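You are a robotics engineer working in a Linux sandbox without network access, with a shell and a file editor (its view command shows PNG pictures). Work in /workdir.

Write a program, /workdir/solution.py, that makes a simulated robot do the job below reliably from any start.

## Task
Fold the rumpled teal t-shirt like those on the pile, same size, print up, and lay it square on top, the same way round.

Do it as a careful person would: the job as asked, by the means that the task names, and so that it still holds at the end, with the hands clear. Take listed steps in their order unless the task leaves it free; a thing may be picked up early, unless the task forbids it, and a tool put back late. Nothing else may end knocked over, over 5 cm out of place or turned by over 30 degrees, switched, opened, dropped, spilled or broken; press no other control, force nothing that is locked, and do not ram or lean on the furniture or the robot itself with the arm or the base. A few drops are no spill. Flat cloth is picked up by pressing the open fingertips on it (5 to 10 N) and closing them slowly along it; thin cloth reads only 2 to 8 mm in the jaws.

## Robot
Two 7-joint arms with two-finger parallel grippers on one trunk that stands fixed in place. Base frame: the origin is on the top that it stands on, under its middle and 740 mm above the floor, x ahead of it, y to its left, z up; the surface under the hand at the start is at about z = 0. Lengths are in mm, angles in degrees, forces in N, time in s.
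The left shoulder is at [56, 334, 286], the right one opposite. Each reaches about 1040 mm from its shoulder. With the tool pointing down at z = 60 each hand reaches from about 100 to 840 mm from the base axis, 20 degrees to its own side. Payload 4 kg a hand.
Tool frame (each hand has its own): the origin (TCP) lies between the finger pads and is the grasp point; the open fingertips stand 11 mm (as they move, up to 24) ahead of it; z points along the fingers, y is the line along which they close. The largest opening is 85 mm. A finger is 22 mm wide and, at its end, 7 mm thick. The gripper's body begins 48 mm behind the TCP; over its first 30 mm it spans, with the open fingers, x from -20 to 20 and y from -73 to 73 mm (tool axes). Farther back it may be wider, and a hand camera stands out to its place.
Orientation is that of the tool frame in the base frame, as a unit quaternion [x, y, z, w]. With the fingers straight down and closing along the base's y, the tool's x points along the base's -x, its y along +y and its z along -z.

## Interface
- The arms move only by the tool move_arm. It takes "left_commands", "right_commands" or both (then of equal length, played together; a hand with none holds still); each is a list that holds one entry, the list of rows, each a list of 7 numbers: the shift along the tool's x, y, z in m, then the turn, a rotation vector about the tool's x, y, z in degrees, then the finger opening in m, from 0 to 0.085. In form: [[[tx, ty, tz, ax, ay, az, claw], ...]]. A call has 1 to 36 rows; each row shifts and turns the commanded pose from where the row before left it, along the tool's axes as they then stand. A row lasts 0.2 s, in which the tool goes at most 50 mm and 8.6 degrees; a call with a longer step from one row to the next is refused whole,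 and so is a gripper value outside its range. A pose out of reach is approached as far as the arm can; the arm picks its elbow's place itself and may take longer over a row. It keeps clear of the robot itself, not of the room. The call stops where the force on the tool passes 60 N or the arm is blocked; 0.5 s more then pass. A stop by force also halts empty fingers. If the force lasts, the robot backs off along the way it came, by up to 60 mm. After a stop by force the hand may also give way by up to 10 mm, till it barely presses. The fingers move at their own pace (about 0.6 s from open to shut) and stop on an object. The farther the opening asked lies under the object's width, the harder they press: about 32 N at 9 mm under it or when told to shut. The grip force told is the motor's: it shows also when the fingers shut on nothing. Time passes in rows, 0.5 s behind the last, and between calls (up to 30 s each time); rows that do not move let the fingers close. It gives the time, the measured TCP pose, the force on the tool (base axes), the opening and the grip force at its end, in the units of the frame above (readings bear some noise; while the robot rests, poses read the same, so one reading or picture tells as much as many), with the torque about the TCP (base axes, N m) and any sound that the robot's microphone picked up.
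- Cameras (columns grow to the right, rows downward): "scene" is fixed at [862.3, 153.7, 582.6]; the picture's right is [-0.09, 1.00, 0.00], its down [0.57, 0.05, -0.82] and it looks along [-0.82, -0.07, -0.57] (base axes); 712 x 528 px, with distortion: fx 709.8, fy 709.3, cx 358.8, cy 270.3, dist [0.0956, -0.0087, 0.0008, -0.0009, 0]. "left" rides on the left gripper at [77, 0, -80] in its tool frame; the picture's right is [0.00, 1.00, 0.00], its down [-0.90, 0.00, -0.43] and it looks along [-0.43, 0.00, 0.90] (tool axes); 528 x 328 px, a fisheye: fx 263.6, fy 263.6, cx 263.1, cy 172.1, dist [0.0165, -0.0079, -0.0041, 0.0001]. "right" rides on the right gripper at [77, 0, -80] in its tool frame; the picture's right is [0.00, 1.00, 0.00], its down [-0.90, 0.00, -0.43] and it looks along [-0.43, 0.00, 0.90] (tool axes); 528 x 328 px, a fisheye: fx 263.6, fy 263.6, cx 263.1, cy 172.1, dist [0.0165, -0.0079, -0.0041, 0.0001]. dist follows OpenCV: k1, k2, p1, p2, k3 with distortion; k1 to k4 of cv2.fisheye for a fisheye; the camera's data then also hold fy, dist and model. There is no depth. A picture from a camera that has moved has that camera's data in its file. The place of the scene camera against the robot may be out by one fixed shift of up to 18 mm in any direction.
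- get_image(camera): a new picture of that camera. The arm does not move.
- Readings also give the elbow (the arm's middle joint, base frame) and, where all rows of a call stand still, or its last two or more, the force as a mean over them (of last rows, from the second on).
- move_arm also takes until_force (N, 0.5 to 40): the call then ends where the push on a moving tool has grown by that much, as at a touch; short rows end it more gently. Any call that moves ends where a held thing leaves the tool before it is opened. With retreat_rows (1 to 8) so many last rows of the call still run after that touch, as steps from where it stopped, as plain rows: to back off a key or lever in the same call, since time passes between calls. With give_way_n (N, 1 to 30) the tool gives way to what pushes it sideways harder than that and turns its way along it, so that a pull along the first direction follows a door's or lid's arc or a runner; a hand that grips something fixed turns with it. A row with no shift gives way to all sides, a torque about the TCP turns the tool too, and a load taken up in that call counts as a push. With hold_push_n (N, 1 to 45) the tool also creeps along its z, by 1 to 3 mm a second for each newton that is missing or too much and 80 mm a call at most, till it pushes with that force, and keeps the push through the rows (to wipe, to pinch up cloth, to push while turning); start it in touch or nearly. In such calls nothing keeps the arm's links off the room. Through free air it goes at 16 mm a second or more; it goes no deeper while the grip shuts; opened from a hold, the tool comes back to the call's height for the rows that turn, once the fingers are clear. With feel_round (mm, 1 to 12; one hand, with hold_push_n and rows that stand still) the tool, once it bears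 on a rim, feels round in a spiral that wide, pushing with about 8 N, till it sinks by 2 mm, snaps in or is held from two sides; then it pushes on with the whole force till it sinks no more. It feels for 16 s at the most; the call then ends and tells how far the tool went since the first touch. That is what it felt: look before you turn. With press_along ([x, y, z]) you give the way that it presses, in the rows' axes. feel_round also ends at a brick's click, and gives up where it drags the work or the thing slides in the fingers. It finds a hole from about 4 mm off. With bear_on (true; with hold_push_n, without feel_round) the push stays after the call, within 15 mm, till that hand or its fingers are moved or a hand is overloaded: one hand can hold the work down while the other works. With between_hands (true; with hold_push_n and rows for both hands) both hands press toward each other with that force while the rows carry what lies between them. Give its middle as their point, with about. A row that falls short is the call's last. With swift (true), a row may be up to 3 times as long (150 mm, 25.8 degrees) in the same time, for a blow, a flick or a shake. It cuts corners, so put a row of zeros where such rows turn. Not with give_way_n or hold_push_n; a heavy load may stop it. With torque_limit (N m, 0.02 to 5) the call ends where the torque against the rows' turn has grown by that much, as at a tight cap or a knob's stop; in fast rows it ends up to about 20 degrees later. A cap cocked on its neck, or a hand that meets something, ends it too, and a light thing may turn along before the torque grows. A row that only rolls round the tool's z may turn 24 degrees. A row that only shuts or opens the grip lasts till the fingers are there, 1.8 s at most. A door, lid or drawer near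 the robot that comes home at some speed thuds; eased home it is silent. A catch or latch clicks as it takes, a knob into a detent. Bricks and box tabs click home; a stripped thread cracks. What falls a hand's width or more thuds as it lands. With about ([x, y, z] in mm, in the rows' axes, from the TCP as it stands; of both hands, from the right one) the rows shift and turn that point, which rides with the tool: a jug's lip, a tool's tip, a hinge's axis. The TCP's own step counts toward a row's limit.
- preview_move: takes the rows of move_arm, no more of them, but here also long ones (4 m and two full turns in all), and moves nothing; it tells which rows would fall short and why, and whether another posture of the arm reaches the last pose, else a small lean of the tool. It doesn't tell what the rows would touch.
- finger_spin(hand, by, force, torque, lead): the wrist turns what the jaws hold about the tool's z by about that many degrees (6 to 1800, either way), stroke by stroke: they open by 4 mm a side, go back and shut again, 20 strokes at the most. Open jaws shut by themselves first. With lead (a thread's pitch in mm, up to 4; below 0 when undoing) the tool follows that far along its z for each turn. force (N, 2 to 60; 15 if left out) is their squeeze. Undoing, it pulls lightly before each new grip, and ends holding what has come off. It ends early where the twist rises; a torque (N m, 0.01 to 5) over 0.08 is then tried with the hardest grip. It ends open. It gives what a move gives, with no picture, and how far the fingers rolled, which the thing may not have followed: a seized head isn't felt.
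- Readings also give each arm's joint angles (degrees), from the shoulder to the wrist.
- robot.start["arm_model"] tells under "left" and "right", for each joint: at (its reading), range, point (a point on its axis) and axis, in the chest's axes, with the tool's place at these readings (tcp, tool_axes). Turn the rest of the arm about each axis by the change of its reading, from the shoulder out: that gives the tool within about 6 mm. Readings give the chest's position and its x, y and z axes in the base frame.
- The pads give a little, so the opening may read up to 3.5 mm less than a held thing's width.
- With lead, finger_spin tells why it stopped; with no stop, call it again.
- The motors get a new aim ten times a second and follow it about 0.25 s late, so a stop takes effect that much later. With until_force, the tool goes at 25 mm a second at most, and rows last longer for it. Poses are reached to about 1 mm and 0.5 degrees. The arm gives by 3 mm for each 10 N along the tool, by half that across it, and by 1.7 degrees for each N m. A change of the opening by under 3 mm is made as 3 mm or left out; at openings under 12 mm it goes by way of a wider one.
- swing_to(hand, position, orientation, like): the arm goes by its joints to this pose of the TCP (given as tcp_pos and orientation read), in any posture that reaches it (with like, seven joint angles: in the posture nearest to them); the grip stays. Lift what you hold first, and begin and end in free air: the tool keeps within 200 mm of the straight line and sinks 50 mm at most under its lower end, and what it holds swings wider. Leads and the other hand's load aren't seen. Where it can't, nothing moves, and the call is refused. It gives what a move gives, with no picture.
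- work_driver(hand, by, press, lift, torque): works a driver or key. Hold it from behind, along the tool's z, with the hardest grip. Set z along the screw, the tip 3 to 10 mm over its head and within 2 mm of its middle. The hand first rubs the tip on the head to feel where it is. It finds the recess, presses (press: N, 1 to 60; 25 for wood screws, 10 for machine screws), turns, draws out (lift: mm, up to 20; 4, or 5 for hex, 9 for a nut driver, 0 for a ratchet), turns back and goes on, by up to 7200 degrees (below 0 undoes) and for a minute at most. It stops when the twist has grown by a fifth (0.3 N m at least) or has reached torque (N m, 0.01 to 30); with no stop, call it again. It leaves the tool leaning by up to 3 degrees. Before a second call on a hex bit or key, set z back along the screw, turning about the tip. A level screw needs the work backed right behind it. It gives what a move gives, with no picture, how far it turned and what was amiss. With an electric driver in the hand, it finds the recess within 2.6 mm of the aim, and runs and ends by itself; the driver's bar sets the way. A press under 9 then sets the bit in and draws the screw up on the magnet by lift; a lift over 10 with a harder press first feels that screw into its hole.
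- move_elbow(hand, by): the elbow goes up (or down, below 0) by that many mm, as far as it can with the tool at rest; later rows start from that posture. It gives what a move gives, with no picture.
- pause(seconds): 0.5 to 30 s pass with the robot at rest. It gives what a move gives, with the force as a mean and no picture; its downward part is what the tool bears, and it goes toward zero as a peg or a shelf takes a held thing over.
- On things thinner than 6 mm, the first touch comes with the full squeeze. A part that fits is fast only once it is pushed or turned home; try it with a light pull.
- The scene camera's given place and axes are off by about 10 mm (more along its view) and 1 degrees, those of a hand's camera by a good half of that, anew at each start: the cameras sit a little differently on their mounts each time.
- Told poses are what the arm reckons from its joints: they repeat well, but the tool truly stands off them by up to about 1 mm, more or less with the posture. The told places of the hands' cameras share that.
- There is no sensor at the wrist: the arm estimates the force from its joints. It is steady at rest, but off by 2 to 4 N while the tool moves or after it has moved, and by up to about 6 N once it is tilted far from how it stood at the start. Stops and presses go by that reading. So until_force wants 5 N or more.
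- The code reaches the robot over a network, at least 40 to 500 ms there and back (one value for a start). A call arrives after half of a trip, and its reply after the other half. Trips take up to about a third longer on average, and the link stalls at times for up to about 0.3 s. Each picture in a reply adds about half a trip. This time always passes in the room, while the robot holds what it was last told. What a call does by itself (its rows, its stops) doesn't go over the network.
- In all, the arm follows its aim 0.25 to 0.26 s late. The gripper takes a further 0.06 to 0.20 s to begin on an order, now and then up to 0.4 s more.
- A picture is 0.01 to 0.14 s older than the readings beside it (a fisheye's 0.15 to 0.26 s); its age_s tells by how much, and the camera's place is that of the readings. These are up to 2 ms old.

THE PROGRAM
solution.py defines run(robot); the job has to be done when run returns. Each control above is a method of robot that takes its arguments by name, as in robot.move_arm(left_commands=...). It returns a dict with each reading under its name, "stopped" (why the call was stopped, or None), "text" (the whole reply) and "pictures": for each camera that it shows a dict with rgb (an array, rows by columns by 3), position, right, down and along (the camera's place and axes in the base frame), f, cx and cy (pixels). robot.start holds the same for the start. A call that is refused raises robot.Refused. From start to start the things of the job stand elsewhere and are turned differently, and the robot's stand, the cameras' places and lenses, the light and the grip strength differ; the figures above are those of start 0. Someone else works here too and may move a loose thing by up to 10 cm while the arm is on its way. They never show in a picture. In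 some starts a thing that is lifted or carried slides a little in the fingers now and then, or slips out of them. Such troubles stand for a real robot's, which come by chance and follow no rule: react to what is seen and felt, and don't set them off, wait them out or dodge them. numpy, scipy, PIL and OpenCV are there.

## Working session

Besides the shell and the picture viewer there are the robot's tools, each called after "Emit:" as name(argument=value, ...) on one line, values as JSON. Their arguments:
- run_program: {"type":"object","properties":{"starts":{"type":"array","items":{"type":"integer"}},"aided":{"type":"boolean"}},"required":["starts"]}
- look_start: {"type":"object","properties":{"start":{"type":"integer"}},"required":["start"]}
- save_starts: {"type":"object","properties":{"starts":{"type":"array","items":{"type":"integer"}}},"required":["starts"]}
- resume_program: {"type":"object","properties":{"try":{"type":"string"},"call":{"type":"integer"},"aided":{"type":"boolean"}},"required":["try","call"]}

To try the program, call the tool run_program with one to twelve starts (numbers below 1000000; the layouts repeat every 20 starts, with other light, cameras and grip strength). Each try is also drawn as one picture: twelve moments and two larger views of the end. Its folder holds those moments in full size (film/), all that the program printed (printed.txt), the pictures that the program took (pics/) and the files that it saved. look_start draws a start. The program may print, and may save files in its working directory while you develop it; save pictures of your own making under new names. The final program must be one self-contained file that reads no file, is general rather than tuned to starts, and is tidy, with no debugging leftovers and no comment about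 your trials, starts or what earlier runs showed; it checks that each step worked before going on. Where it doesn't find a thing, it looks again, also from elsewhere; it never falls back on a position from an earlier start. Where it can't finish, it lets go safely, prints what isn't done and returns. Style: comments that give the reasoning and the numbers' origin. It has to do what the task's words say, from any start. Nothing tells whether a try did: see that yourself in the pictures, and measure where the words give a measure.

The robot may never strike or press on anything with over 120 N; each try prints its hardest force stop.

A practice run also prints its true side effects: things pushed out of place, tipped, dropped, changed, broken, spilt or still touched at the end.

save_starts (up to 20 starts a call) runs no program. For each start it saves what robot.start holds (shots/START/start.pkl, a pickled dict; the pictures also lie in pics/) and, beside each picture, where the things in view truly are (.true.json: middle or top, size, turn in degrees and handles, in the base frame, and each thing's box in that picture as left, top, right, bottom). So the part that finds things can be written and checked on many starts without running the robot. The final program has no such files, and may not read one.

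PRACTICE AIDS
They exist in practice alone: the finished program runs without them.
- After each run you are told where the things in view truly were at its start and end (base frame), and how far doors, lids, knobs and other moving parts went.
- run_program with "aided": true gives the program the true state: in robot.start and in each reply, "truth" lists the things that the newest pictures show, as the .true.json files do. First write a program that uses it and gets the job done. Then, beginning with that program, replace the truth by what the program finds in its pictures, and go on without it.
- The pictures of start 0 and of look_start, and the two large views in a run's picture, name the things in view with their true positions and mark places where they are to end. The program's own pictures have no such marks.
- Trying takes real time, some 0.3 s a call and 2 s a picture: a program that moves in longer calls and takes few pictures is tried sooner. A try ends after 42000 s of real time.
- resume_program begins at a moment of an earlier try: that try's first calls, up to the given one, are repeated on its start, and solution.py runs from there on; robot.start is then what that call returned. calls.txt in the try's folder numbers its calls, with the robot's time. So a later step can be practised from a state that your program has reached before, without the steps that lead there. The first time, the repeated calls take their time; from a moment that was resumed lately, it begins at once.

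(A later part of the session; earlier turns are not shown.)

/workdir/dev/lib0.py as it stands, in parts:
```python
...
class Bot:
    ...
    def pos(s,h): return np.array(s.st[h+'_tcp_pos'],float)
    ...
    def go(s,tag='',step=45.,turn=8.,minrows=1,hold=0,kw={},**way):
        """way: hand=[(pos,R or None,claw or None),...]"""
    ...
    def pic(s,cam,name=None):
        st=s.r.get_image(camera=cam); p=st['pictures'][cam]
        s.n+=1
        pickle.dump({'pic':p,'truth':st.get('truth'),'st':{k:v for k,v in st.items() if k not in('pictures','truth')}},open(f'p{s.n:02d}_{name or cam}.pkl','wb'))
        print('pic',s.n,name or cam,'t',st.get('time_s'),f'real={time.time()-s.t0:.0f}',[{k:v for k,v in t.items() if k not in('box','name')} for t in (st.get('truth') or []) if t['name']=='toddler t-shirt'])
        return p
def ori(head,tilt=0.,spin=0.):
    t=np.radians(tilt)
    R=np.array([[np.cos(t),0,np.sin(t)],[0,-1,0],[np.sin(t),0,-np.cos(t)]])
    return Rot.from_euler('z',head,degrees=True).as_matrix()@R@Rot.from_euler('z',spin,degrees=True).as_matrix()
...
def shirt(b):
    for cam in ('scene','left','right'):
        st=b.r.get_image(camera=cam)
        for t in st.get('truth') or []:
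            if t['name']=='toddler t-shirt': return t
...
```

Emit:
run_program(starts=[0,17,2,13], aided=true)

```text
start 0: the program ran to its end; ended at 26 s after 9 calls; force stops 0; side effects: kids tee is still touched; picture: runs/004_start0/film.png
truly, at the start (base frame, mm): toddler t-shirt middle [400.0, 119.0, 26.0], its own corners (two of the hem, then the upper outer ends) [[383.0, 126.0, 1.0], [413.0, 67.0, 1.0], [432.0, 29.0, 5.0], [339.0, 196.0, 1.0]], the middle of its top edge [393.0, 4.0, 1.0], 24% lying open; folded toddler t-shirt middle [341.0, 417.0, 52.0], turned 77.0 degrees; folded toddler t-shirt middle [332.0, 427.0, 31.0], turned 78.0 degrees; folded toddler t-shirt middle [337.0, 419.0, 10.0], turned 76.0 degrees
truly, at the end (base frame, mm): toddler t-shirt middle [428.0, -7.0, 508.0], its own corners (two of the hem, then the upper outer ends) [[458.0, -76.0, 473.0], [406.0, -18.0, 304.0], [435.0, 4.0, 290.0], [448.0, -3.0, 706.0]], the middle of its top edge [419.0, 36.0, 499.0], 11% lying open
30.1, -450.2, 330.3] F [-0.8, 0.3, 2.4] w 85.1 0.0 q [-1.4, 11.1, 20.8, 90.3, -3.9, 79.5, 22.5]
     ["left joints allow a turn about the tool's z of: [320.0, -180.0]"]
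     {'centre': [395.0, 122.0, 21.0], 'corners': [[467.0, 188.0, 25.0], [314.0, 207.0, 7.0], [360.0, 6.0, 17.0], [508.0, 76.0, 5.0]], 'top_z': 64.0, 'own_corners': [[383.0, 126.0, 1.0], [413.0, 67.0, 1.0], [432.0, 30.0, 7.0], [343.0, 189.0, 0.0]], 'lies_open': 0.24, 'neck': [382.0, 1.0, 2.0]}
pic 1 left t None real=49 [{'centre': [395.0, 122.0, 21.0], 'corners': [[467.0, 188.0, 25.0], [314.0, 207.0, 7.0], [361.0, 6.0, 17.0], [508.0, 76.0, 5.0]], 'top_z': 64.0, 'own_corners': [[383.0, 126.0, 1.0], [413.0, 67.0, 1.0], [432.0, 30.0, 7.0], [343.0, 189.0, 0.0]], 'lies_open': 0.24, 'neck': [383.0, 2.0, 2.0]}]
[lift] t=25.0 real=128 stop=None
     left [403.8, 18.6, 710.7] F [-1.2, -1.8, -3.7] w 6.4 5.4 q [49.5, -20.1, 4.0, 94.2, 8.2, 26.4, -6.8]
     right [399.1, -401.0, 329.9] F [-5.8, -1.5, 3.2] w 85.1 0.0 q [-58.8, 41.7, -9.2, 100.4, -49.4, 106.6, 147.6]
     ["left joints allow a turn about the tool's z of: [230.0, -220.0]", "right joints allow a turn about the tool's z of: [330.0, -150.0]"]
     {'centre': [428.0, -9.0, 508.0], 'corners': [[371.0, 47.0, 426.0], [348.0, -41.0, 400.0], [514.0, -65.0, 396.0], [504.0, 21.0, 352.0]], 'top_z': 743.0, 'own_corners': [[450.0, -78.0, 472.0], [405.0, -23.0, 304.0], [436.0, -4.0, 290.0], [448.0, -3.0, 706.0]], 'lies_open': 0.11, 'neck': [421.0, 36.0, 499.0]}
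pic 2 right t None real=133 [{'centre': [428.0, -3.0, 508.0], 'corners': [[368.0, 51.0, 427.0], [351.0, -30.0, 390.0], [516.0, -49.0, 394.0], [504.0, 36.0, 354.0]], 'top_z': 743.0, 'own_corners': [[458.0, -79.0, 473.0], [406.0, -7.0, 304.0], [435.0, 16.0, 290.0], [448.0, -3.0, 706.0]], 'lies_open': 0.12, 'neck': [419.0, 40.0, 500.0]}]
pic 3 scene t None real=138 [{'centre': [432.0, -8.0, 508.0], 'corners': [[365.0, 28.0, 416.0], [364.0, -61.0, 399.0], [531.0, -39.0, 397.0], [500.0, 42.0, 354.0]], 'top_z': 743.0, 'own_corners': [[466.0, -77.0, 475.0], [416.0, -26.0, 304.0], [442.0, -1.0, 290.0], [448.0, -3.0, 706.0]], 'lies_open': 0.12, 'neck': [421.0, 32.0, 498.0]}]
pic 4 left t None real=144 [{'centre': [429.0, -9.0, 508.0], 'corners': [[355.0, 27.0, 411.0], [354.0, -51.0, 392.0], [521.0, -51.0, 396.0], [499.0, 32.0, 352.0]], 'top_z': 743.0, 'own_corners': [[470.0, -72.0, 475.0], [406.0, -25.0, 304.0], [434.0, -2.0, 290.0], [448.0, -3.0, 706.0]], 'lies_open': 0.11, 'neck': [418.0, 32.0, 498.0]}]

start 17: the program ran to its end; ended at 28 s after 9 calls; force stops 0; side effects: kids tee is still touched; picture: runs/004_start17/film.png
truly, at the start (base frame, mm): toddler t-shirt middle [436.0, 61.0, 26.0], its own corners (two of the hem, then the upper outer ends) [[417.0, 65.0, 1.0], [459.0, 13.0, 1.0], [486.0, -20.0, 5.0], [360.0, 124.0, 1.0]], the middle of its top edge [452.0, -53.0, 1.0], 24% lying open; folded toddler t-shirt middle [377.0, 374.0, 52.0], turned 90.0 degrees; folded toddler t-shirt middle [365.0, 376.0, 31.0], turned 91.0 degrees; folded toddler t-shirt middle [373.0, 372.0, 10.0], turned 88.0 degrees
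truly, at the end (base frame, mm): toddler t-shirt middle [438.0, -73.0, 562.0], its own corners (two of the hem, then the upper outer ends) [[404.0, -42.0, 509.0], [464.0, -28.0, 381.0], [499.0, -61.0, 359.0], [417.0, -57.0, 690.0]], the middle of its top edge [405.0, -113.0, 536.0], 11% lying open
 w 85.1 0.1 q [-4.0, 10.8, 17.6, 90.6, -3.5, 78.9, 22.1]
     ["left joints allow a turn about the tool's z of: [240.0, -250.0]"]
     {'centre': [432.0, 62.0, 22.0], 'corners': [[488.0, 146.0, 24.0], [332.0, 141.0, 7.0], [410.0, -49.0, 5.0], [488.0, -70.0, 6.0]], 'top_z': 66.0, 'own_corners': [[417.0, 65.0, 1.0], [459.0, 13.0, 1.0], [485.0, -20.0, 6.0], [356.0, 127.0, 3.0]], 'lies_open': 0.23, 'neck': [447.0, -48.0, 2.0]}
pic 1 left t None real=66 [{'centre': [432.0, 62.0, 22.0], 'corners': [[488.0, 146.0, 24.0], [332.0, 141.0, 7.0], [410.0, -49.0, 5.0], [488.0, -70.0, 7.0]], 'top_z': 66.0, 'own_corners': [[417.0, 65.0, 1.0], [459.0, 13.0, 1.0], [485.0, -20.0, 6.0], [356.0, 127.0, 3.0]], 'lies_open': 0.23, 'neck': [447.0, -48.0, 2.0]}]
[lift] t=26.6 real=155 stop=None
     left [402.2, -42.6, 711.7] F [-2.5, 0.5, -2.3] w 6.5 27.1 q [15.6, -15.1, -19.9, 89.7, -29.0, 27.6, 23.6]
     right [399.9, -459.1, 330.5] F [3.0, 1.9, -1.5] w 85.1 0.1 q [-64.5, 46.3, -13.1, 90.0, -46.3, 110.7, 141.8]
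     ["left joints allow a turn about the tool's z of: [220.0, -230.0]", "right joints allow a turn about the tool's z of: [320.0, -150.0]"]
     {'centre': [437.0, -71.0, 562.0], 'corners': [[421.0, 21.0, 466.0], [386.0, -133.0, 488.0], [468.0, -134.0, 446.0], [464.0, 17.0, 431.0]], 'top_z': 729.0, 'own_corners': [[403.0, -40.0, 509.0], [461.0, -23.0, 381.0], [496.0, -56.0, 359.0], [417.0, -57.0, 690.0]], 'lies_open': 0.11, 'neck': [405.0, -111.0, 535.0]}
pic 2 right t None real=161 [{'centre': [438.0, -74.0, 562.0], 'corners': [[423.0, 16.0, 465.0], [386.0, -135.0, 488.0], [468.0, -138.0, 447.0], [466.0, 11.0, 429.0]], 'top_z': 729.0, 'own_corners': [[404.0, -43.0, 509.0], [464.0, -30.0, 380.0], [498.0, -63.0, 359.0], [417.0, -57.0, 690.0]], 'lies_open': 0.11, 'neck': [405.0, -114.0, 536.0]}]
pic 3 scene t None real=169 [{'centre': [438.0, -72.0, 562.0], 'corners': [[424.0, 18.0, 465.0], [387.0, -134.0, 488.0], [469.0, -135.0, 446.0], [467.0, 15.0, 430.0]], 'top_z': 729.0, 'own_corners': [[404.0, -42.0, 509.0], [463.0, -26.0, 381.0], [498.0, -58.0, 359.0], [417.0, -57.0, 690.0]], 'lies_open': 0.11, 'neck': [406.0, -113.0, 536.0]}]
pic 4 left t None real=177 [{'centre': [438.0, -74.0, 562.0], 'corners': [[425.0, 15.0, 464.0], [386.0, -136.0, 489.0], [469.0, -140.0, 447.0], [468.0, 10.0, 429.0]], 'top_z': 729.0, 'own_corners': [[404.0, -44.0, 508.0], [463.0, -31.0, 380.0], [498.0, -65.0, 359.0], [417.0, -57.0, 690.0]], 'lies_open': 0.11, 'neck': [405.0, -114.0, 536.0]}]

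start 2: the program ran to its end; ended at 30 s after 9 calls; force stops 0; side effects: kids tee is still touched; picture: runs/004_start2/film.png
truly, at the start (base frame, mm): toddler t-shirt middle [371.0, -247.0, 26.0], its own corners (two of the hem, then the upper outer ends) [[352.0, -249.0, 1.0], [407.0, -287.0, 1.0], [442.0, -310.0, 5.0], [280.0, -209.0, 1.0]], the middle of its top edge [420.0, -352.0, 1.0], 24% lying open; folded toddler t-shirt middle [364.0, 133.0, 52.0], turned 62.0 degrees; folded toddler t-shirt middle [358.0, 135.0, 31.0], turned 63.0 degrees; folded toddler t-shirt middle [361.0, 128.0, 10.0], turned 60.0 degrees
truly, at the end (base frame, mm): toddler t-shirt middle [418.0, -299.0, 548.0], its own corners (two of the hem, then the upper outer ends) [[407.0, -293.0, 409.0], [429.0, -324.0, 404.0], [457.0, -332.0, 446.0], [356.0, -266.0, 473.0]], the middle of its top edge [459.0, -334.0, 551.0], 14% lying open
, -207.0, 7.0], [386.0, -363.0, 8.0], [486.0, -233.0, 5.0]], 'top_z': 61.0, 'own_corners': [[350.0, -252.0, 1.0], [408.0, -288.0, 1.0], [443.0, -311.0, 6.0], [280.0, -209.0, 1.0]], 'lies_open': 0.25, 'neck': [419.0, -351.0, 2.0]}
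pic 1 left t None real=42 [{'centre': [370.0, -248.0, 21.0], 'corners': [[402.0, -153.0, 26.0], [238.0, -207.0, 7.0], [386.0, -363.0, 8.0], [486.0, -233.0, 5.0]], 'top_z': 61.0, 'own_corners': [[350.0, -252.0, 1.0], [408.0, -288.0, 1.0], [443.0, -311.0, 6.0], [280.0, -209.0, 1.0]], 'lies_open': 0.25, 'neck': [419.0, -351.0, 2.0]}]
[lift] t=29.0 real=107 stop=None
     left [397.8, -267.6, 684.3] F [3.9, -0.2, -1.4] w 3.5 7.7 q [67.3, 11.3, 6.2, 65.8, 6.5, 29.1, -11.0]
     right [404.2, -675.3, 330.0] F [-0.4, -0.8, 0.6] w 85.1 0.1 q [-80.4, 64.6, -55.5, 39.8, -9.5, 117.8, 99.3]
     ['right hand out of reach, approached as far as the arm can: row 17 (row 17: joint 6 at its end (1 is at the shoulder); short by 6.0 mm and 6.0 degrees)', "left joints allow a turn about the tool's z of: [210.0, -200.0]", "right joints allow a turn about the tool's z of: [270.0, -90.0]"]
     {'centre': [417.0, -299.0, 549.0], 'corners': [[358.0, -235.0, 475.0], [332.0, -317.0, 560.0], [488.0, -373.0, 532.0], [499.0, -240.0, 452.0]], 'top_z': 694.0, 'own_corners': [[404.0, -293.0, 410.0], [426.0, -324.0, 404.0], [454.0, -333.0, 446.0], [355.0, -265.0, 474.0]], 'lies_open': 0.14, 'neck': [458.0, -335.0, 551.0]}
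pic 2 right t None real=110 [{'centre': [417.0, -299.0, 548.0], 'corners': [[358.0, -235.0, 475.0], [332.0, -317.0, 560.0], [488.0, -371.0, 531.0], [498.0, -238.0, 452.0]], 'top_z': 694.0, 'own_corners': [[404.0, -292.0, 410.0], [425.0, -322.0, 404.0], [454.0, -331.0, 445.0], [355.0, -265.0, 474.0]], 'lies_open': 0.14, 'neck': [458.0, -334.0, 550.0]}]
pic 3 scene t None real=112 [{'centre': [418.0, -298.0, 548.0], 'corners': [[359.0, -235.0, 475.0], [333.0, -318.0, 559.0], [489.0, -372.0, 532.0], [499.0, -237.0, 453.0]], 'top_z': 693.0, 'own_corners': [[406.0, -292.0, 409.0], [428.0, -322.0, 404.0], [456.0, -331.0, 446.0], [356.0, -265.0, 473.0]], 'lies_open': 0.14, 'neck': [459.0, -334.0, 551.0]}]
pic 4 left t None real=116 [{'centre': [419.0, -299.0, 548.0], 'corners': [[360.0, -235.0, 475.0], [334.0, -318.0, 558.0], [490.0, -371.0, 532.0], [500.0, -239.0, 453.0]], 'top_z': 693.0, 'own_corners': [[408.0, -293.0, 409.0], [430.0, -323.0, 404.0], [458.0, -331.0, 446.0], [357.0, -266.0, 473.0]], 'lies_open': 0.14, 'neck': [460.0, -334.0, 551.0]}]

start 13: the program ran to its end; ended at 28 s after 9 calls; force stops 0; side effects: kids tee is still touched; picture: runs/004_start13/film.png
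truly, at the start (base frame, mm): toddler t-shirt middle [401.0, -206.0, 26.0], its own corners (two of the hem, then the upper outer ends) [[384.0, -197.0, 1.0], [410.0, -259.0, 1.0], [427.0, -298.0, 5.0], [346.0, -124.0, 1.0]], the middle of its top edge [385.0, -320.0, 1.0], 24% lying open; folded toddler t-shirt middle [334.0, 139.0, 52.0], turned 105.0 degrees; folded toddler t-shirt middle [323.0, 136.0, 31.0], turned 106.0 degrees; folded toddler t-shirt middle [330.0, 131.0, 10.0], turned 103.0 degrees
truly, at the end (base frame, mm): toddler t-shirt middle [398.0, -221.0, 37.0], its own corners (two of the hem, then the upper outer ends) [[384.0, -207.0, 1.0], [419.0, -267.0, 1.0], [446.0, -303.0, 6.0], [330.0, -143.0, 1.0]], the middle of its top edge [385.0, -315.0, 103.0], 24% lying open
399.0, -216.0, 21.0], 'corners': [[476.0, -149.0, 32.0], [308.0, -105.0, 6.0], [355.0, -323.0, 11.0], [508.0, -257.0, 6.0]], 'top_z': 66.0, 'own_corners': [[384.0, -200.0, 1.0], [412.0, -261.0, 1.0], [430.0, -301.0, 5.0], [346.0, -124.0, 1.0]], 'lies_open': 0.24, 'neck': [388.0, -319.0, 2.0]}
pic 1 left t None real=52 [{'centre': [399.0, -216.0, 21.0], 'corners': [[476.0, -149.0, 32.0], [308.0, -105.0, 6.0], [355.0, -323.0, 11.0], [508.0, -257.0, 6.0]], 'top_z': 66.0, 'own_corners': [[384.0, -200.0, 1.0], [412.0, -261.0, 1.0], [430.0, -301.0, 5.0], [346.0, -124.0, 1.0]], 'lies_open': 0.24, 'neck': [388.0, -319.0, 2.0]}]
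[lift] t=27.4 real=82 stop=None
     left [384.4, -313.5, 129.7] F [-0.1, -1.0, 0.5] w 4.1 43.8 q [63.4, 77.1, 10.8, 1.7, -10.6, 101.0, -54.9]
     right [430.5, -555.8, 329.6] F [0.3, 0.0, 1.7] w 85.2 0.1 q [-11.0, 17.7, 28.8, 82.8, -8.5, 81.6, 39.9]
     ['left hand out of reach, approached as far as the arm can: row 3 (row 3: joint 4 at its end (1 is at the shoulder); short by 23.0 mm and 0.0 degrees)', "left joints allow a turn about the tool's z of: [230.0, -120.0]", "right joints allow a turn about the tool's z of: [250.0, -140.0]"]
     {'centre': [398.0, -221.0, 37.0], 'corners': [[473.0, -145.0, 27.0], [289.0, -133.0, 7.0], [363.0, -329.0, 91.0], [515.0, -253.0, 7.0]], 'top_z': 127.0, 'own_corners': [[384.0, -207.0, 1.0], [419.0, -267.0, 1.0], [446.0, -303.0, 6.0], [330.0, -143.0, 1.0]], 'lies_open': 0.24, 'neck': [385.0, -315.0, 103.0]}
pic 2 right t None real=84 [{'centre': [398.0, -221.0, 37.0], 'corners': [[473.0, -145.0, 27.0], [289.0, -133.0, 7.0], [363.0, -329.0, 91.0], [515.0, -253.0, 7.0]], 'top_z': 127.0, 'own_corners': [[384.0, -207.0, 1.0], [419.0, -267.0, 1.0], [446.0, -303.0, 6.0], [330.0, -143.0, 1.0]], 'lies_open': 0.24, 'neck': [385.0, -315.0, 103.0]}]
pic 3 scene t None real=88 [{'centre': [398.0, -221.0, 37.0], 'corners': [[473.0, -145.0, 27.0], [289.0, -133.0, 7.0], [363.0, -329.0, 91.0], [515.0, -253.0, 7.0]], 'top_z': 127.0, 'own_corners': [[384.0, -207.0, 1.0], [419.0, -267.0, 1.0], [446.0, -303.0, 6.0], [330.0, -143.0, 1.0]], 'lies_open': 0.24, 'neck': [385.0, -315.0, 103.0]}]
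pic 4 left t None real=92 [{'centre': [398.0, -221.0, 37.0], 'corners': [[473.0, -145.0, 27.0], [289.0, -133.0, 7.0], [363.0, -329.0, 91.0], [515.0, -253.0, 7.0]], 'top_z': 127.0, 'own_corners': [[384.0, -207.0, 1.0], [419.0, -267.0, 1.0], [446.0, -303.0, 6.0], [330.0, -143.0, 1.0]], 'lies_open': 0.24, 'neck': [385.0, -315.0, 103.0]}]
```

```bash
cd /workdir; ls runs
```

```text
002_start1
003_start0
004_start0
004_start13
004_start17
004_start2
```

```bash
cd /workdir; cat runs/004_start0/calls.txt; grep -v "centre" runs/004_start0/printed.txt | cut -c1-200; cat > tmp/mont.py <<'EOF'
import sys,cv2,numpy as np,glob
def mont(files,cols=3,w=528,out='tmp/a.png',label=True):
    ims=[]
    for f in files:
        im=cv2.imread(f) if isinstance(f,str) else f
        s=w/im.shape[1]
        im=cv2.resize(im,None,fx=s,fy=s,interpolation=cv2.INTER_AREA if s<1 else cv2.INTER_CUBIC)
        if label and isinstance(f,str): cv2.putText(im,f.replace('runs/','').replace('/pics/',' ').replace('.png',''),(4,14),0,0.45,(255,255,0),1)
        ims.append(im)
    rows=[]
    for a in range(0,len(ims),cols):
        r=ims[a:a+cols]; H=max(i.shape[0] for i in r)
        row=np.zeros((H,w*cols,3),np.uint8)
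        for k,i in enumerate(r): row[:i.shape[0],k*w:k*w+i.shape[1]]=i[:,:w]
        rows.append(row)
    cv2.imwrite(out,np.vstack(rows))
if __name__=='__main__':
    mont(sys.argv[3:],int(sys.argv[1]),int(sys.argv[2]))
EOF
python3 tmp/mont.py 4 450 $(for s in 0 17 2 13; do ls runs/004_start$s/pics/*.png | grep -v 000_; done)
```

```text
1 8.0 s swing_to
2 15.5 s swing_to
3 18.3 s move_arm
4 19.7 s move_arm
5 19.9 s get_image
6 25.0 s move_arm
7 25.3 s get_image
8 25.7 s get_image
9 26.1 s get_image
mode A
[swing] t=8.0 real=5 stop=None
     left [380.5, 348.9, 330.3] F [2.2, -0.3, -1.2] w 85.1 0.1 q [-25.3, 2.7, -22.8, 99.7, 1.2, 77.8, 2.2]
     right [453.3, -78.7, 300.3] F [-0.2, 0.0, 0.3] w 85.1 0.1 q [41.4, 22.2, 13.4, 80.2, -5.0, 78.1, 152.1]
[swing] t=15.5 real=10 stop=None
     left [380.5, 348.9, 330.2] F [2.1, -0.2, -1.2] w 85.1 0.1 q [-25.3, 2.7, -22.8, 99.7, 1.2, 77.8, 2.2]
     right [430.0, -450.3, 330.4] F [-0.8, 0.3, 2.5] w 85.1 0.0 q [-1.4, 11.1, 20.8, 90.3, -3.9, 79.5, 22.5]
[pinch down] t=18.3 real=19 stop=None
     left [344.9, 187.3, 26.7] F [0.3, 0.5, 10.1] w 40.3 0.9 q [22.3, 33.4, -5.5, 130.7, 11.3, 16.0, -76.2]
     right [430.1, -450.2, 330.3] F [-0.8, 0.3, 2.4] w 85.1 0.1 q [-1.4, 11.1, 20.8, 90.3, -3.9, 79.5, 22.5]
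     ["left joints allow a turn about the tool's z of: [320.0, -180.0]"]
[pinch close] t=19.7 real=41 stop=None
     left [345.8, 188.3, 27.8] F [-0.7, 0.8, 23.0] w 7.7 9.7 q [21.7, 33.3, -5.9, 130.3, 11.2, 16.7, -75.7]
     right [430.1, -450.2, 330.3] F [-0.8, 0.3, 2.4] w 85.1 0.0 q [-1.4, 11.1, 20.8, 90.3, -3.9, 79.5, 22.5]
     ["left joints allow a turn about the tool's z of: [320.0, -180.0]"]
[lift] t=25.0 real=128 stop=None
     left [403.8, 18.6, 710.7] F [-1.2, -1.8, -3.7] w 6.4 5.4 q [49.5, -20.1, 4.0, 94.2, 8.2, 26.4, -6.8]
     right [399.1, -401.0, 329.9] F [-5.8, -1.5, 3.2] w 85.1 0.0 q [-58.8, 41.7, -9.2, 100.4, -49.4, 106.6, 147.6]
     ["left joints allow a turn about the tool's z of: [230.0, -220.0]", "right joints allow a turn about the tool's z of: [330.0, -150.0]"]
```

View /workdir/tmp/a.png

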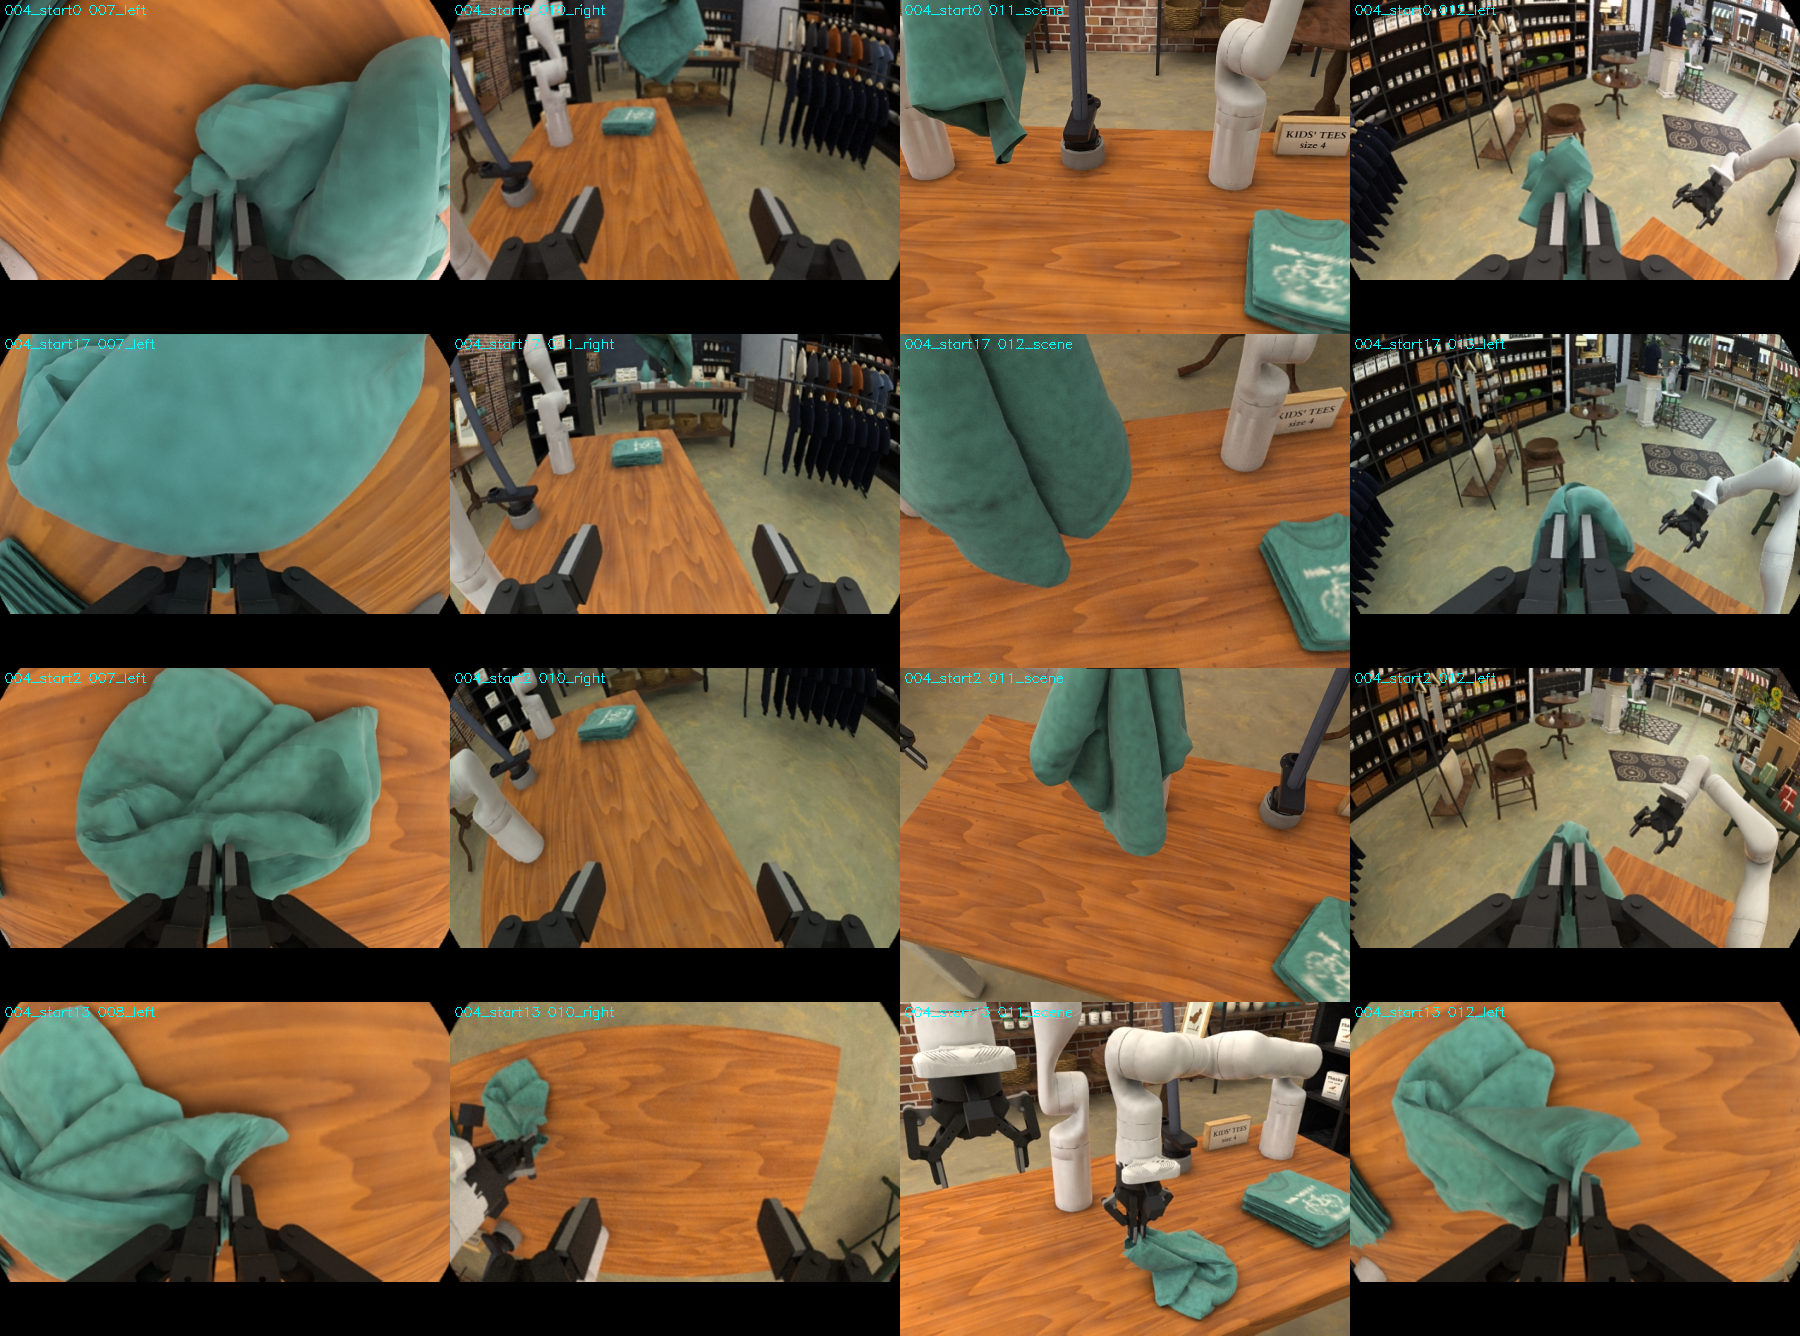

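```bash
cd /workdir; cat > dev/e3.py <<'EOF'
def run(robot):
    b=Bot(robot); b.claw['left']=0.
    b.go('look',right=[((400,-400,430),ori(80,105),0.085)],left=[((400,18,660),None,None)])
    b.pic('right')
    p=b.pos('left')
    up=np.array([0,0,1.])
    b.go('shake',step=140,kw=dict(swift=True),left=[(p+up*100,None,None),(p-up*30,None,None),(p+up*100,None,None),(p-up*30,None,None),(p,None,None)],hold=3)
    b.pic('right')
    t=shirt(b); oc=np.array(t['own_corners']); k=np.argmin(oc[:2,2]); q=oc[k]+[0,0,12]
    R=ori(60,75); z=R[:,2]
    b.go('reach',right=[(q-z*120,R,0.085),(q,R,0.085)])
    b.pic('right')
    b.go('close',right=[(None,None,0.)],minrows=1)
    b.pic('right')
    b.go('spread',right=[((400,-230,520),ori(20,45),None)],left=[((400,190,520),ori(-20,45),None)])
    b.pic('scene');b.pic('left');b.pic('right')
EOF
cat dev/lib0.py dev/e3.py > solution.py
```

```text
(no output)
```

Emit:
resume_program(try="004_start0", call=6, aided=true)

```text
start 0: the program ran to its end; ended at 40 s after 13 calls; force stops 0; side effects: kids tee is still touched; picture: runs/005_start0/film.png
truly, at the start (base frame, mm): toddler t-shirt middle [400.0, 119.0, 26.0], its own corners (two of the hem, then the upper outer ends) [[383.0, 126.0, 1.0], [413.0, 67.0, 1.0], [432.0, 29.0, 5.0], [339.0, 196.0, 1.0]], the middle of its top edge [393.0, 4.0, 1.0], 24% lying open; folded toddler t-shirt middle [341.0, 417.0, 52.0], turned 77.0 degrees; folded toddler t-shirt middle [332.0, 427.0, 31.0], turned 78.0 degrees; folded toddler t-shirt middle [337.0, 419.0, 10.0], turned 76.0 degrees
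truly, at the end (base frame, mm): toddler t-shirt middle [414.0, 182.0, 299.0], its own corners (two of the hem, then the upper outer ends) [[480.0, 140.0, 260.0], [393.0, 158.0, 94.0], [411.0, 194.0, 81.0], [439.0, 190.0, 489.0]], the middle of its top edge [382.0, 217.0, 292.0], 12% lying open
4.1, 144.9, -73.0, 59.4, 159.2]
     ["right joints allow a turn about the tool's z of: [330.0, -190.0]"]
     {'centre': [424.0, -9.0, 456.0], 'corners': [[372.0, 45.0, 372.0], [342.0, -41.0, 347.0], [511.0, -55.0, 341.0], [499.0, 30.0, 301.0]], 'top_z': 692.0, 'own_corners': [[452.0, -78.0, 421.0], [397.0, -19.0, 251.0], [436.0, -1.0, 237.0], [444.0, -6.0, 656.0]], 'lies_open': 0.11, 'neck': [420.0, 33.0, 446.0]}
pic 4 right t None real=115 [{'centre': [424.0, -9.0, 456.0], 'corners': [[372.0, 45.0, 372.0], [342.0, -41.0, 347.0], [511.0, -55.0, 341.0], [499.0, 30.0, 301.0]], 'top_z': 692.0, 'own_corners': [[452.0, -78.0, 421.0], [397.0, -19.0, 251.0], [436.0, -1.0, 237.0], [444.0, -6.0, 656.0]], 'lies_open': 0.11, 'neck': [420.0, 33.0, 446.0]}]
[spread] t=39.1 real=148 stop=None
     left [398.6, 190.4, 520.1] F [0.6, -1.2, -0.2] w 6.4 5.2 q [35.1, -22.8, 4.5, 101.0, 10.8, 57.2, -12.6]
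     right [398.8, -230.1, 520.4] F [-2.6, -1.8, 1.0] w 0.0 25.6 q [-94.9, -41.9, -24.9, 100.7, -65.9, 106.8, 68.3]
     ["left joints allow a turn about the tool's z of: [240.0, -230.0]", "right joints allow a turn about the tool's z of: [240.0, -240.0]"]
     {'centre': [414.0, 192.0, 299.0], 'corners': [[441.0, 275.0, 148.0], [330.0, 191.0, 205.0], [364.0, 123.0, 180.0], [506.0, 218.0, 181.0]], 'top_z': 529.0, 'own_corners': [[482.0, 162.0, 259.0], [391.0, 179.0, 93.0], [407.0, 217.0, 83.0], [439.0, 190.0, 489.0]], 'lies_open': 0.12, 'neck': [381.0, 223.0, 293.0]}
pic 5 scene t None real=151 [{'centre': [414.0, 179.0, 299.0], 'corners': [[440.0, 254.0, 143.0], [330.0, 179.0, 205.0], [362.0, 103.0, 184.0], [483.0, 140.0, 261.0]], 'top_z': 529.0, 'own_corners': [[483.0, 140.0, 261.0], [392.0, 153.0, 94.0], [408.0, 189.0, 81.0], [439.0, 190.0, 489.0]], 'lies_open': 0.12, 'neck': [381.0, 214.0, 292.0]}]
pic 6 left t None real=157 [{'centre': [416.0, 175.0, 299.0], 'corners': [[448.0, 240.0, 140.0], [339.0, 192.0, 217.0], [360.0, 100.0, 185.0], [510.0, 183.0, 180.0]], 'top_z': 528.0, 'own_corners': [[485.0, 142.0, 262.0], [394.0, 142.0, 95.0], [414.0, 176.0, 81.0], [439.0, 190.0, 488.0]], 'lies_open': 0.12, 'neck': [383.0, 213.0, 291.0]}]
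pic 7 right t None real=161 [{'centre': [415.0, 186.0, 299.0], 'corners': [[446.0, 264.0, 145.0], [338.0, 204.0, 218.0], [356.0, 120.0, 181.0], [481.0, 144.0, 260.0]], 'top_z': 528.0, 'own_corners': [[481.0, 144.0, 260.0], [394.0, 168.0, 93.0], [412.0, 204.0, 81.0], [439.0, 190.0, 489.0]], 'lies_open': 0.12, 'neck': [382.0, 221.0, 293.0]}]
```

```bash
cd /workdir; d=$(ls -d runs/* | tail -1); echo $d; cat $d/printed.txt | sed -e "s/'corners'.*'top_z'/top/" | cut -c1-260; python3 tmp/mont.py 3 600 $(ls $d/pics/*.png | grep -v 000_)
```

```text
runs/005_start0
[look] t=26.4 real=15 stop=None
     left [399.7, 17.8, 660.4] F [0.2, -2.7, -2.2] w 6.4 5.0 q [46.9, -21.7, 2.1, 104.6, 9.2, 17.7, -8.7]
     right [400.5, -399.7, 430.0] F [-6.5, 0.0, 3.4] w 85.1 0.1 q [-72.7, 46.5, -33.1, 101.1, -56.7, 108.3, 135.1]
     ["left joints allow a turn about the tool's z of: [230.0, -230.0]", "right joints allow a turn about the tool's z of: [310.0, -150.0]"]
     {'centre': [423.0, -7.0, 458.0], top: 693.0, 'own_corners': [[454.0, -78.0, 423.0], [400.0, -19.0, 254.0], [430.0, 4.0, 240.0], [444.0, -4.0, 656.0]], 'lies_open': 0.12, 'neck': [414.0, 35.0, 448.0]}
pic 1 right t None real=19 [{'centre': [426.0, -9.0, 458.0], top: 693.0, 'own_corners': [[454.0, -82.0, 424.0], [407.0, -22.0, 253.0], [437.0, 1.0, 240.0], [443.0, -4.0, 656.0]], 'lies_open': 0.12, 'neck': [417.0, 34.0, 448.0]}]
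[shake] t=30.1 real=52 stop=None
     left [400.1, 17.7, 660.4] F [-0.1, -1.6, -2.8] w 6.4 5.1 q [47.8, -21.7, 3.0, 104.6, 8.5, 17.7, -7.7]
     right [401.1, -400.0, 429.8] F [-7.6, -0.6, 3.9] w 85.1 0.1 q [-72.7, 46.6, -33.0, 101.4, -57.0, 108.2, 135.3]
     ["left joints allow a turn about the tool's z of: [230.0, -230.0]"]
     {'centre': [425.0, -9.0, 456.0], top: 692.0, 'own_corners': [[450.0, -79.0, 422.0], [399.0, -19.0, 251.0], [439.0, -2.0, 238.0], [444.0, -6.0, 656.0]], 'lies_open': 0.12, 'neck': [421.0, 33.0, 446.0]}
pic 2 right t None real=56 [{'centre': [423.0, -9.0, 456.0], top: 692.0, 'own_corners': [[454.0, -76.0, 421.0], [395.0, -18.0, 251.0], [434.0, -1.0, 237.0], [444.0, -5.0, 656.0]], 'lies_open': 0.11, 'neck': [419.0, 33.0, 446.0]}]
[reach] t=33.7 real=92 stop=None
     left [400.2, 17.7, 660.2] F [-0.1, -1.5, -2.9] w 6.4 5.5 q [47.9, -21.7, 3.1, 104.6, 8.5, 17.6, -7.6]
     right [354.9, -194.2, 330.6] F [-5.8, -0.7, 3.5] w 85.1 0.1 q [-80.3, 33.8, -54.1, 144.9, -73.0, 59.4, 159.1]
     ['right hand out of reach, approached as far as the arm can: row 6 (row 6: joint 4 at its end (1 is at the shoulder); short by 7.0 mm and 1.0 degrees)', "right joints allow a turn about the tool's z of: [330.0, -190.0]"]
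     {'centre': [424.0, -9.0, 456.0], top: 692.0, 'own_corners': [[452.0, -78.0, 421.0], [397.0, -19.0, 251.0], [436.0, -1.0, 237.0], [444.0, -6.0, 656.0]], 'lies_open': 0.11, 'neck': [420.0, 33.0, 446.0]}
pic 3 right t None real=96 [{'centre': [424.0, -9.0, 456.0], top: 692.0, 'own_corners': [[452.0, -78.0, 421.0], [397.0, -18.0, 251.0], [436.0, -1.0, 237.0], [444.0, -6.0, 656.0]], 'lies_open': 0.11, 'neck': [420.0, 33.0, 446.0]}]
[close] t=35.7 real=112 stop=None
     left [400.2, 17.6, 660.3] F [-0.1, -1.4, -2.7] w 6.4 5.7 q [47.8, -21.7, 3.0, 104.6, 8.5, 17.7, -7.7]
     right [355.1, -194.4, 330.6] F [-5.8, -0.8, 3.4] w 0.0 25.4 q [-80.3, 33.8, -54.1, 144.9, -73.0, 59.4, 159.2]
     ["right joints allow a turn about the tool's z of: [330.0, -190.0]"]
     {'centre': [424.0, -9.0, 456.0], top: 692.0, 'own_corners': [[452.0, -78.0, 421.0], [397.0, -19.0, 251.0], [436.0, -1.0, 237.0], [444.0, -6.0, 656.0]], 'lies_open': 0.11, 'neck': [420.0, 33.0, 446.0]}
pic 4 right t None real=115 [{'centre': [424.0, -9.0, 456.0], top: 692.0, 'own_corners': [[452.0, -78.0, 421.0], [397.0, -19.0, 251.0], [436.0, -1.0, 237.0], [444.0, -6.0, 656.0]], 'lies_open': 0.11, 'neck': [420.0, 33.0, 446.0]}]
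[spread] t=39.1 real=148 stop=None
     left [398.6, 190.4, 520.1] F [0.6, -1.2, -0.2] w 6.4 5.2 q [35.1, -22.8, 4.5, 101.0, 10.8, 57.2, -12.6]
     right [398.8, -230.1, 520.4] F [-2.6, -1.8, 1.0] w 0.0 25.6 q [-94.9, -41.9, -24.9, 100.7, -65.9, 106.8, 68.3]
     ["left joints allow a turn about the tool's z of: [240.0, -230.0]", "right joints allow a turn about the tool's z of: [240.0, -240.0]"]
     {'centre': [414.0, 192.0, 299.0], top: 529.0, 'own_corners': [[482.0, 162.0, 259.0], [391.0, 179.0, 93.0], [407.0, 217.0, 83.0], [439.0, 190.0, 489.0]], 'lies_open': 0.12, 'neck': [381.0, 223.0, 293.0]}
pic 5 scene t None real=151 [{'centre': [414.0, 179.0, 299.0], top: 529.0, 'own_corners': [[483.0, 140.0, 261.0], [392.0, 153.0, 94.0], [408.0, 189.0, 81.0], [439.0, 190.0, 489.0]], 'lies_open': 0.12, 'neck': [381.0, 214.0, 292.0]}]
pic 6 left t None real=157 [{'centre': [416.0, 175.0, 299.0], top: 528.0, 'own_corners': [[485.0, 142.0, 262.0], [394.0, 142.0, 95.0], [414.0, 176.0, 81.0], [439.0, 190.0, 488.0]], 'lies_open': 0.12, 'neck': [383.0, 213.0, 291.0]}]
pic 7 right t None real=161 [{'centre': [415.0, 186.0, 299.0], top: 528.0, 'own_corners': [[481.0, 144.0, 260.0], [394.0, 168.0, 93.0], [412.0, 204.0, 81.0], [439.0, 190.0, 489.0]], 'lies_open': 0.12, 'neck': [382.0, 221.0, 293.0]}]
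```

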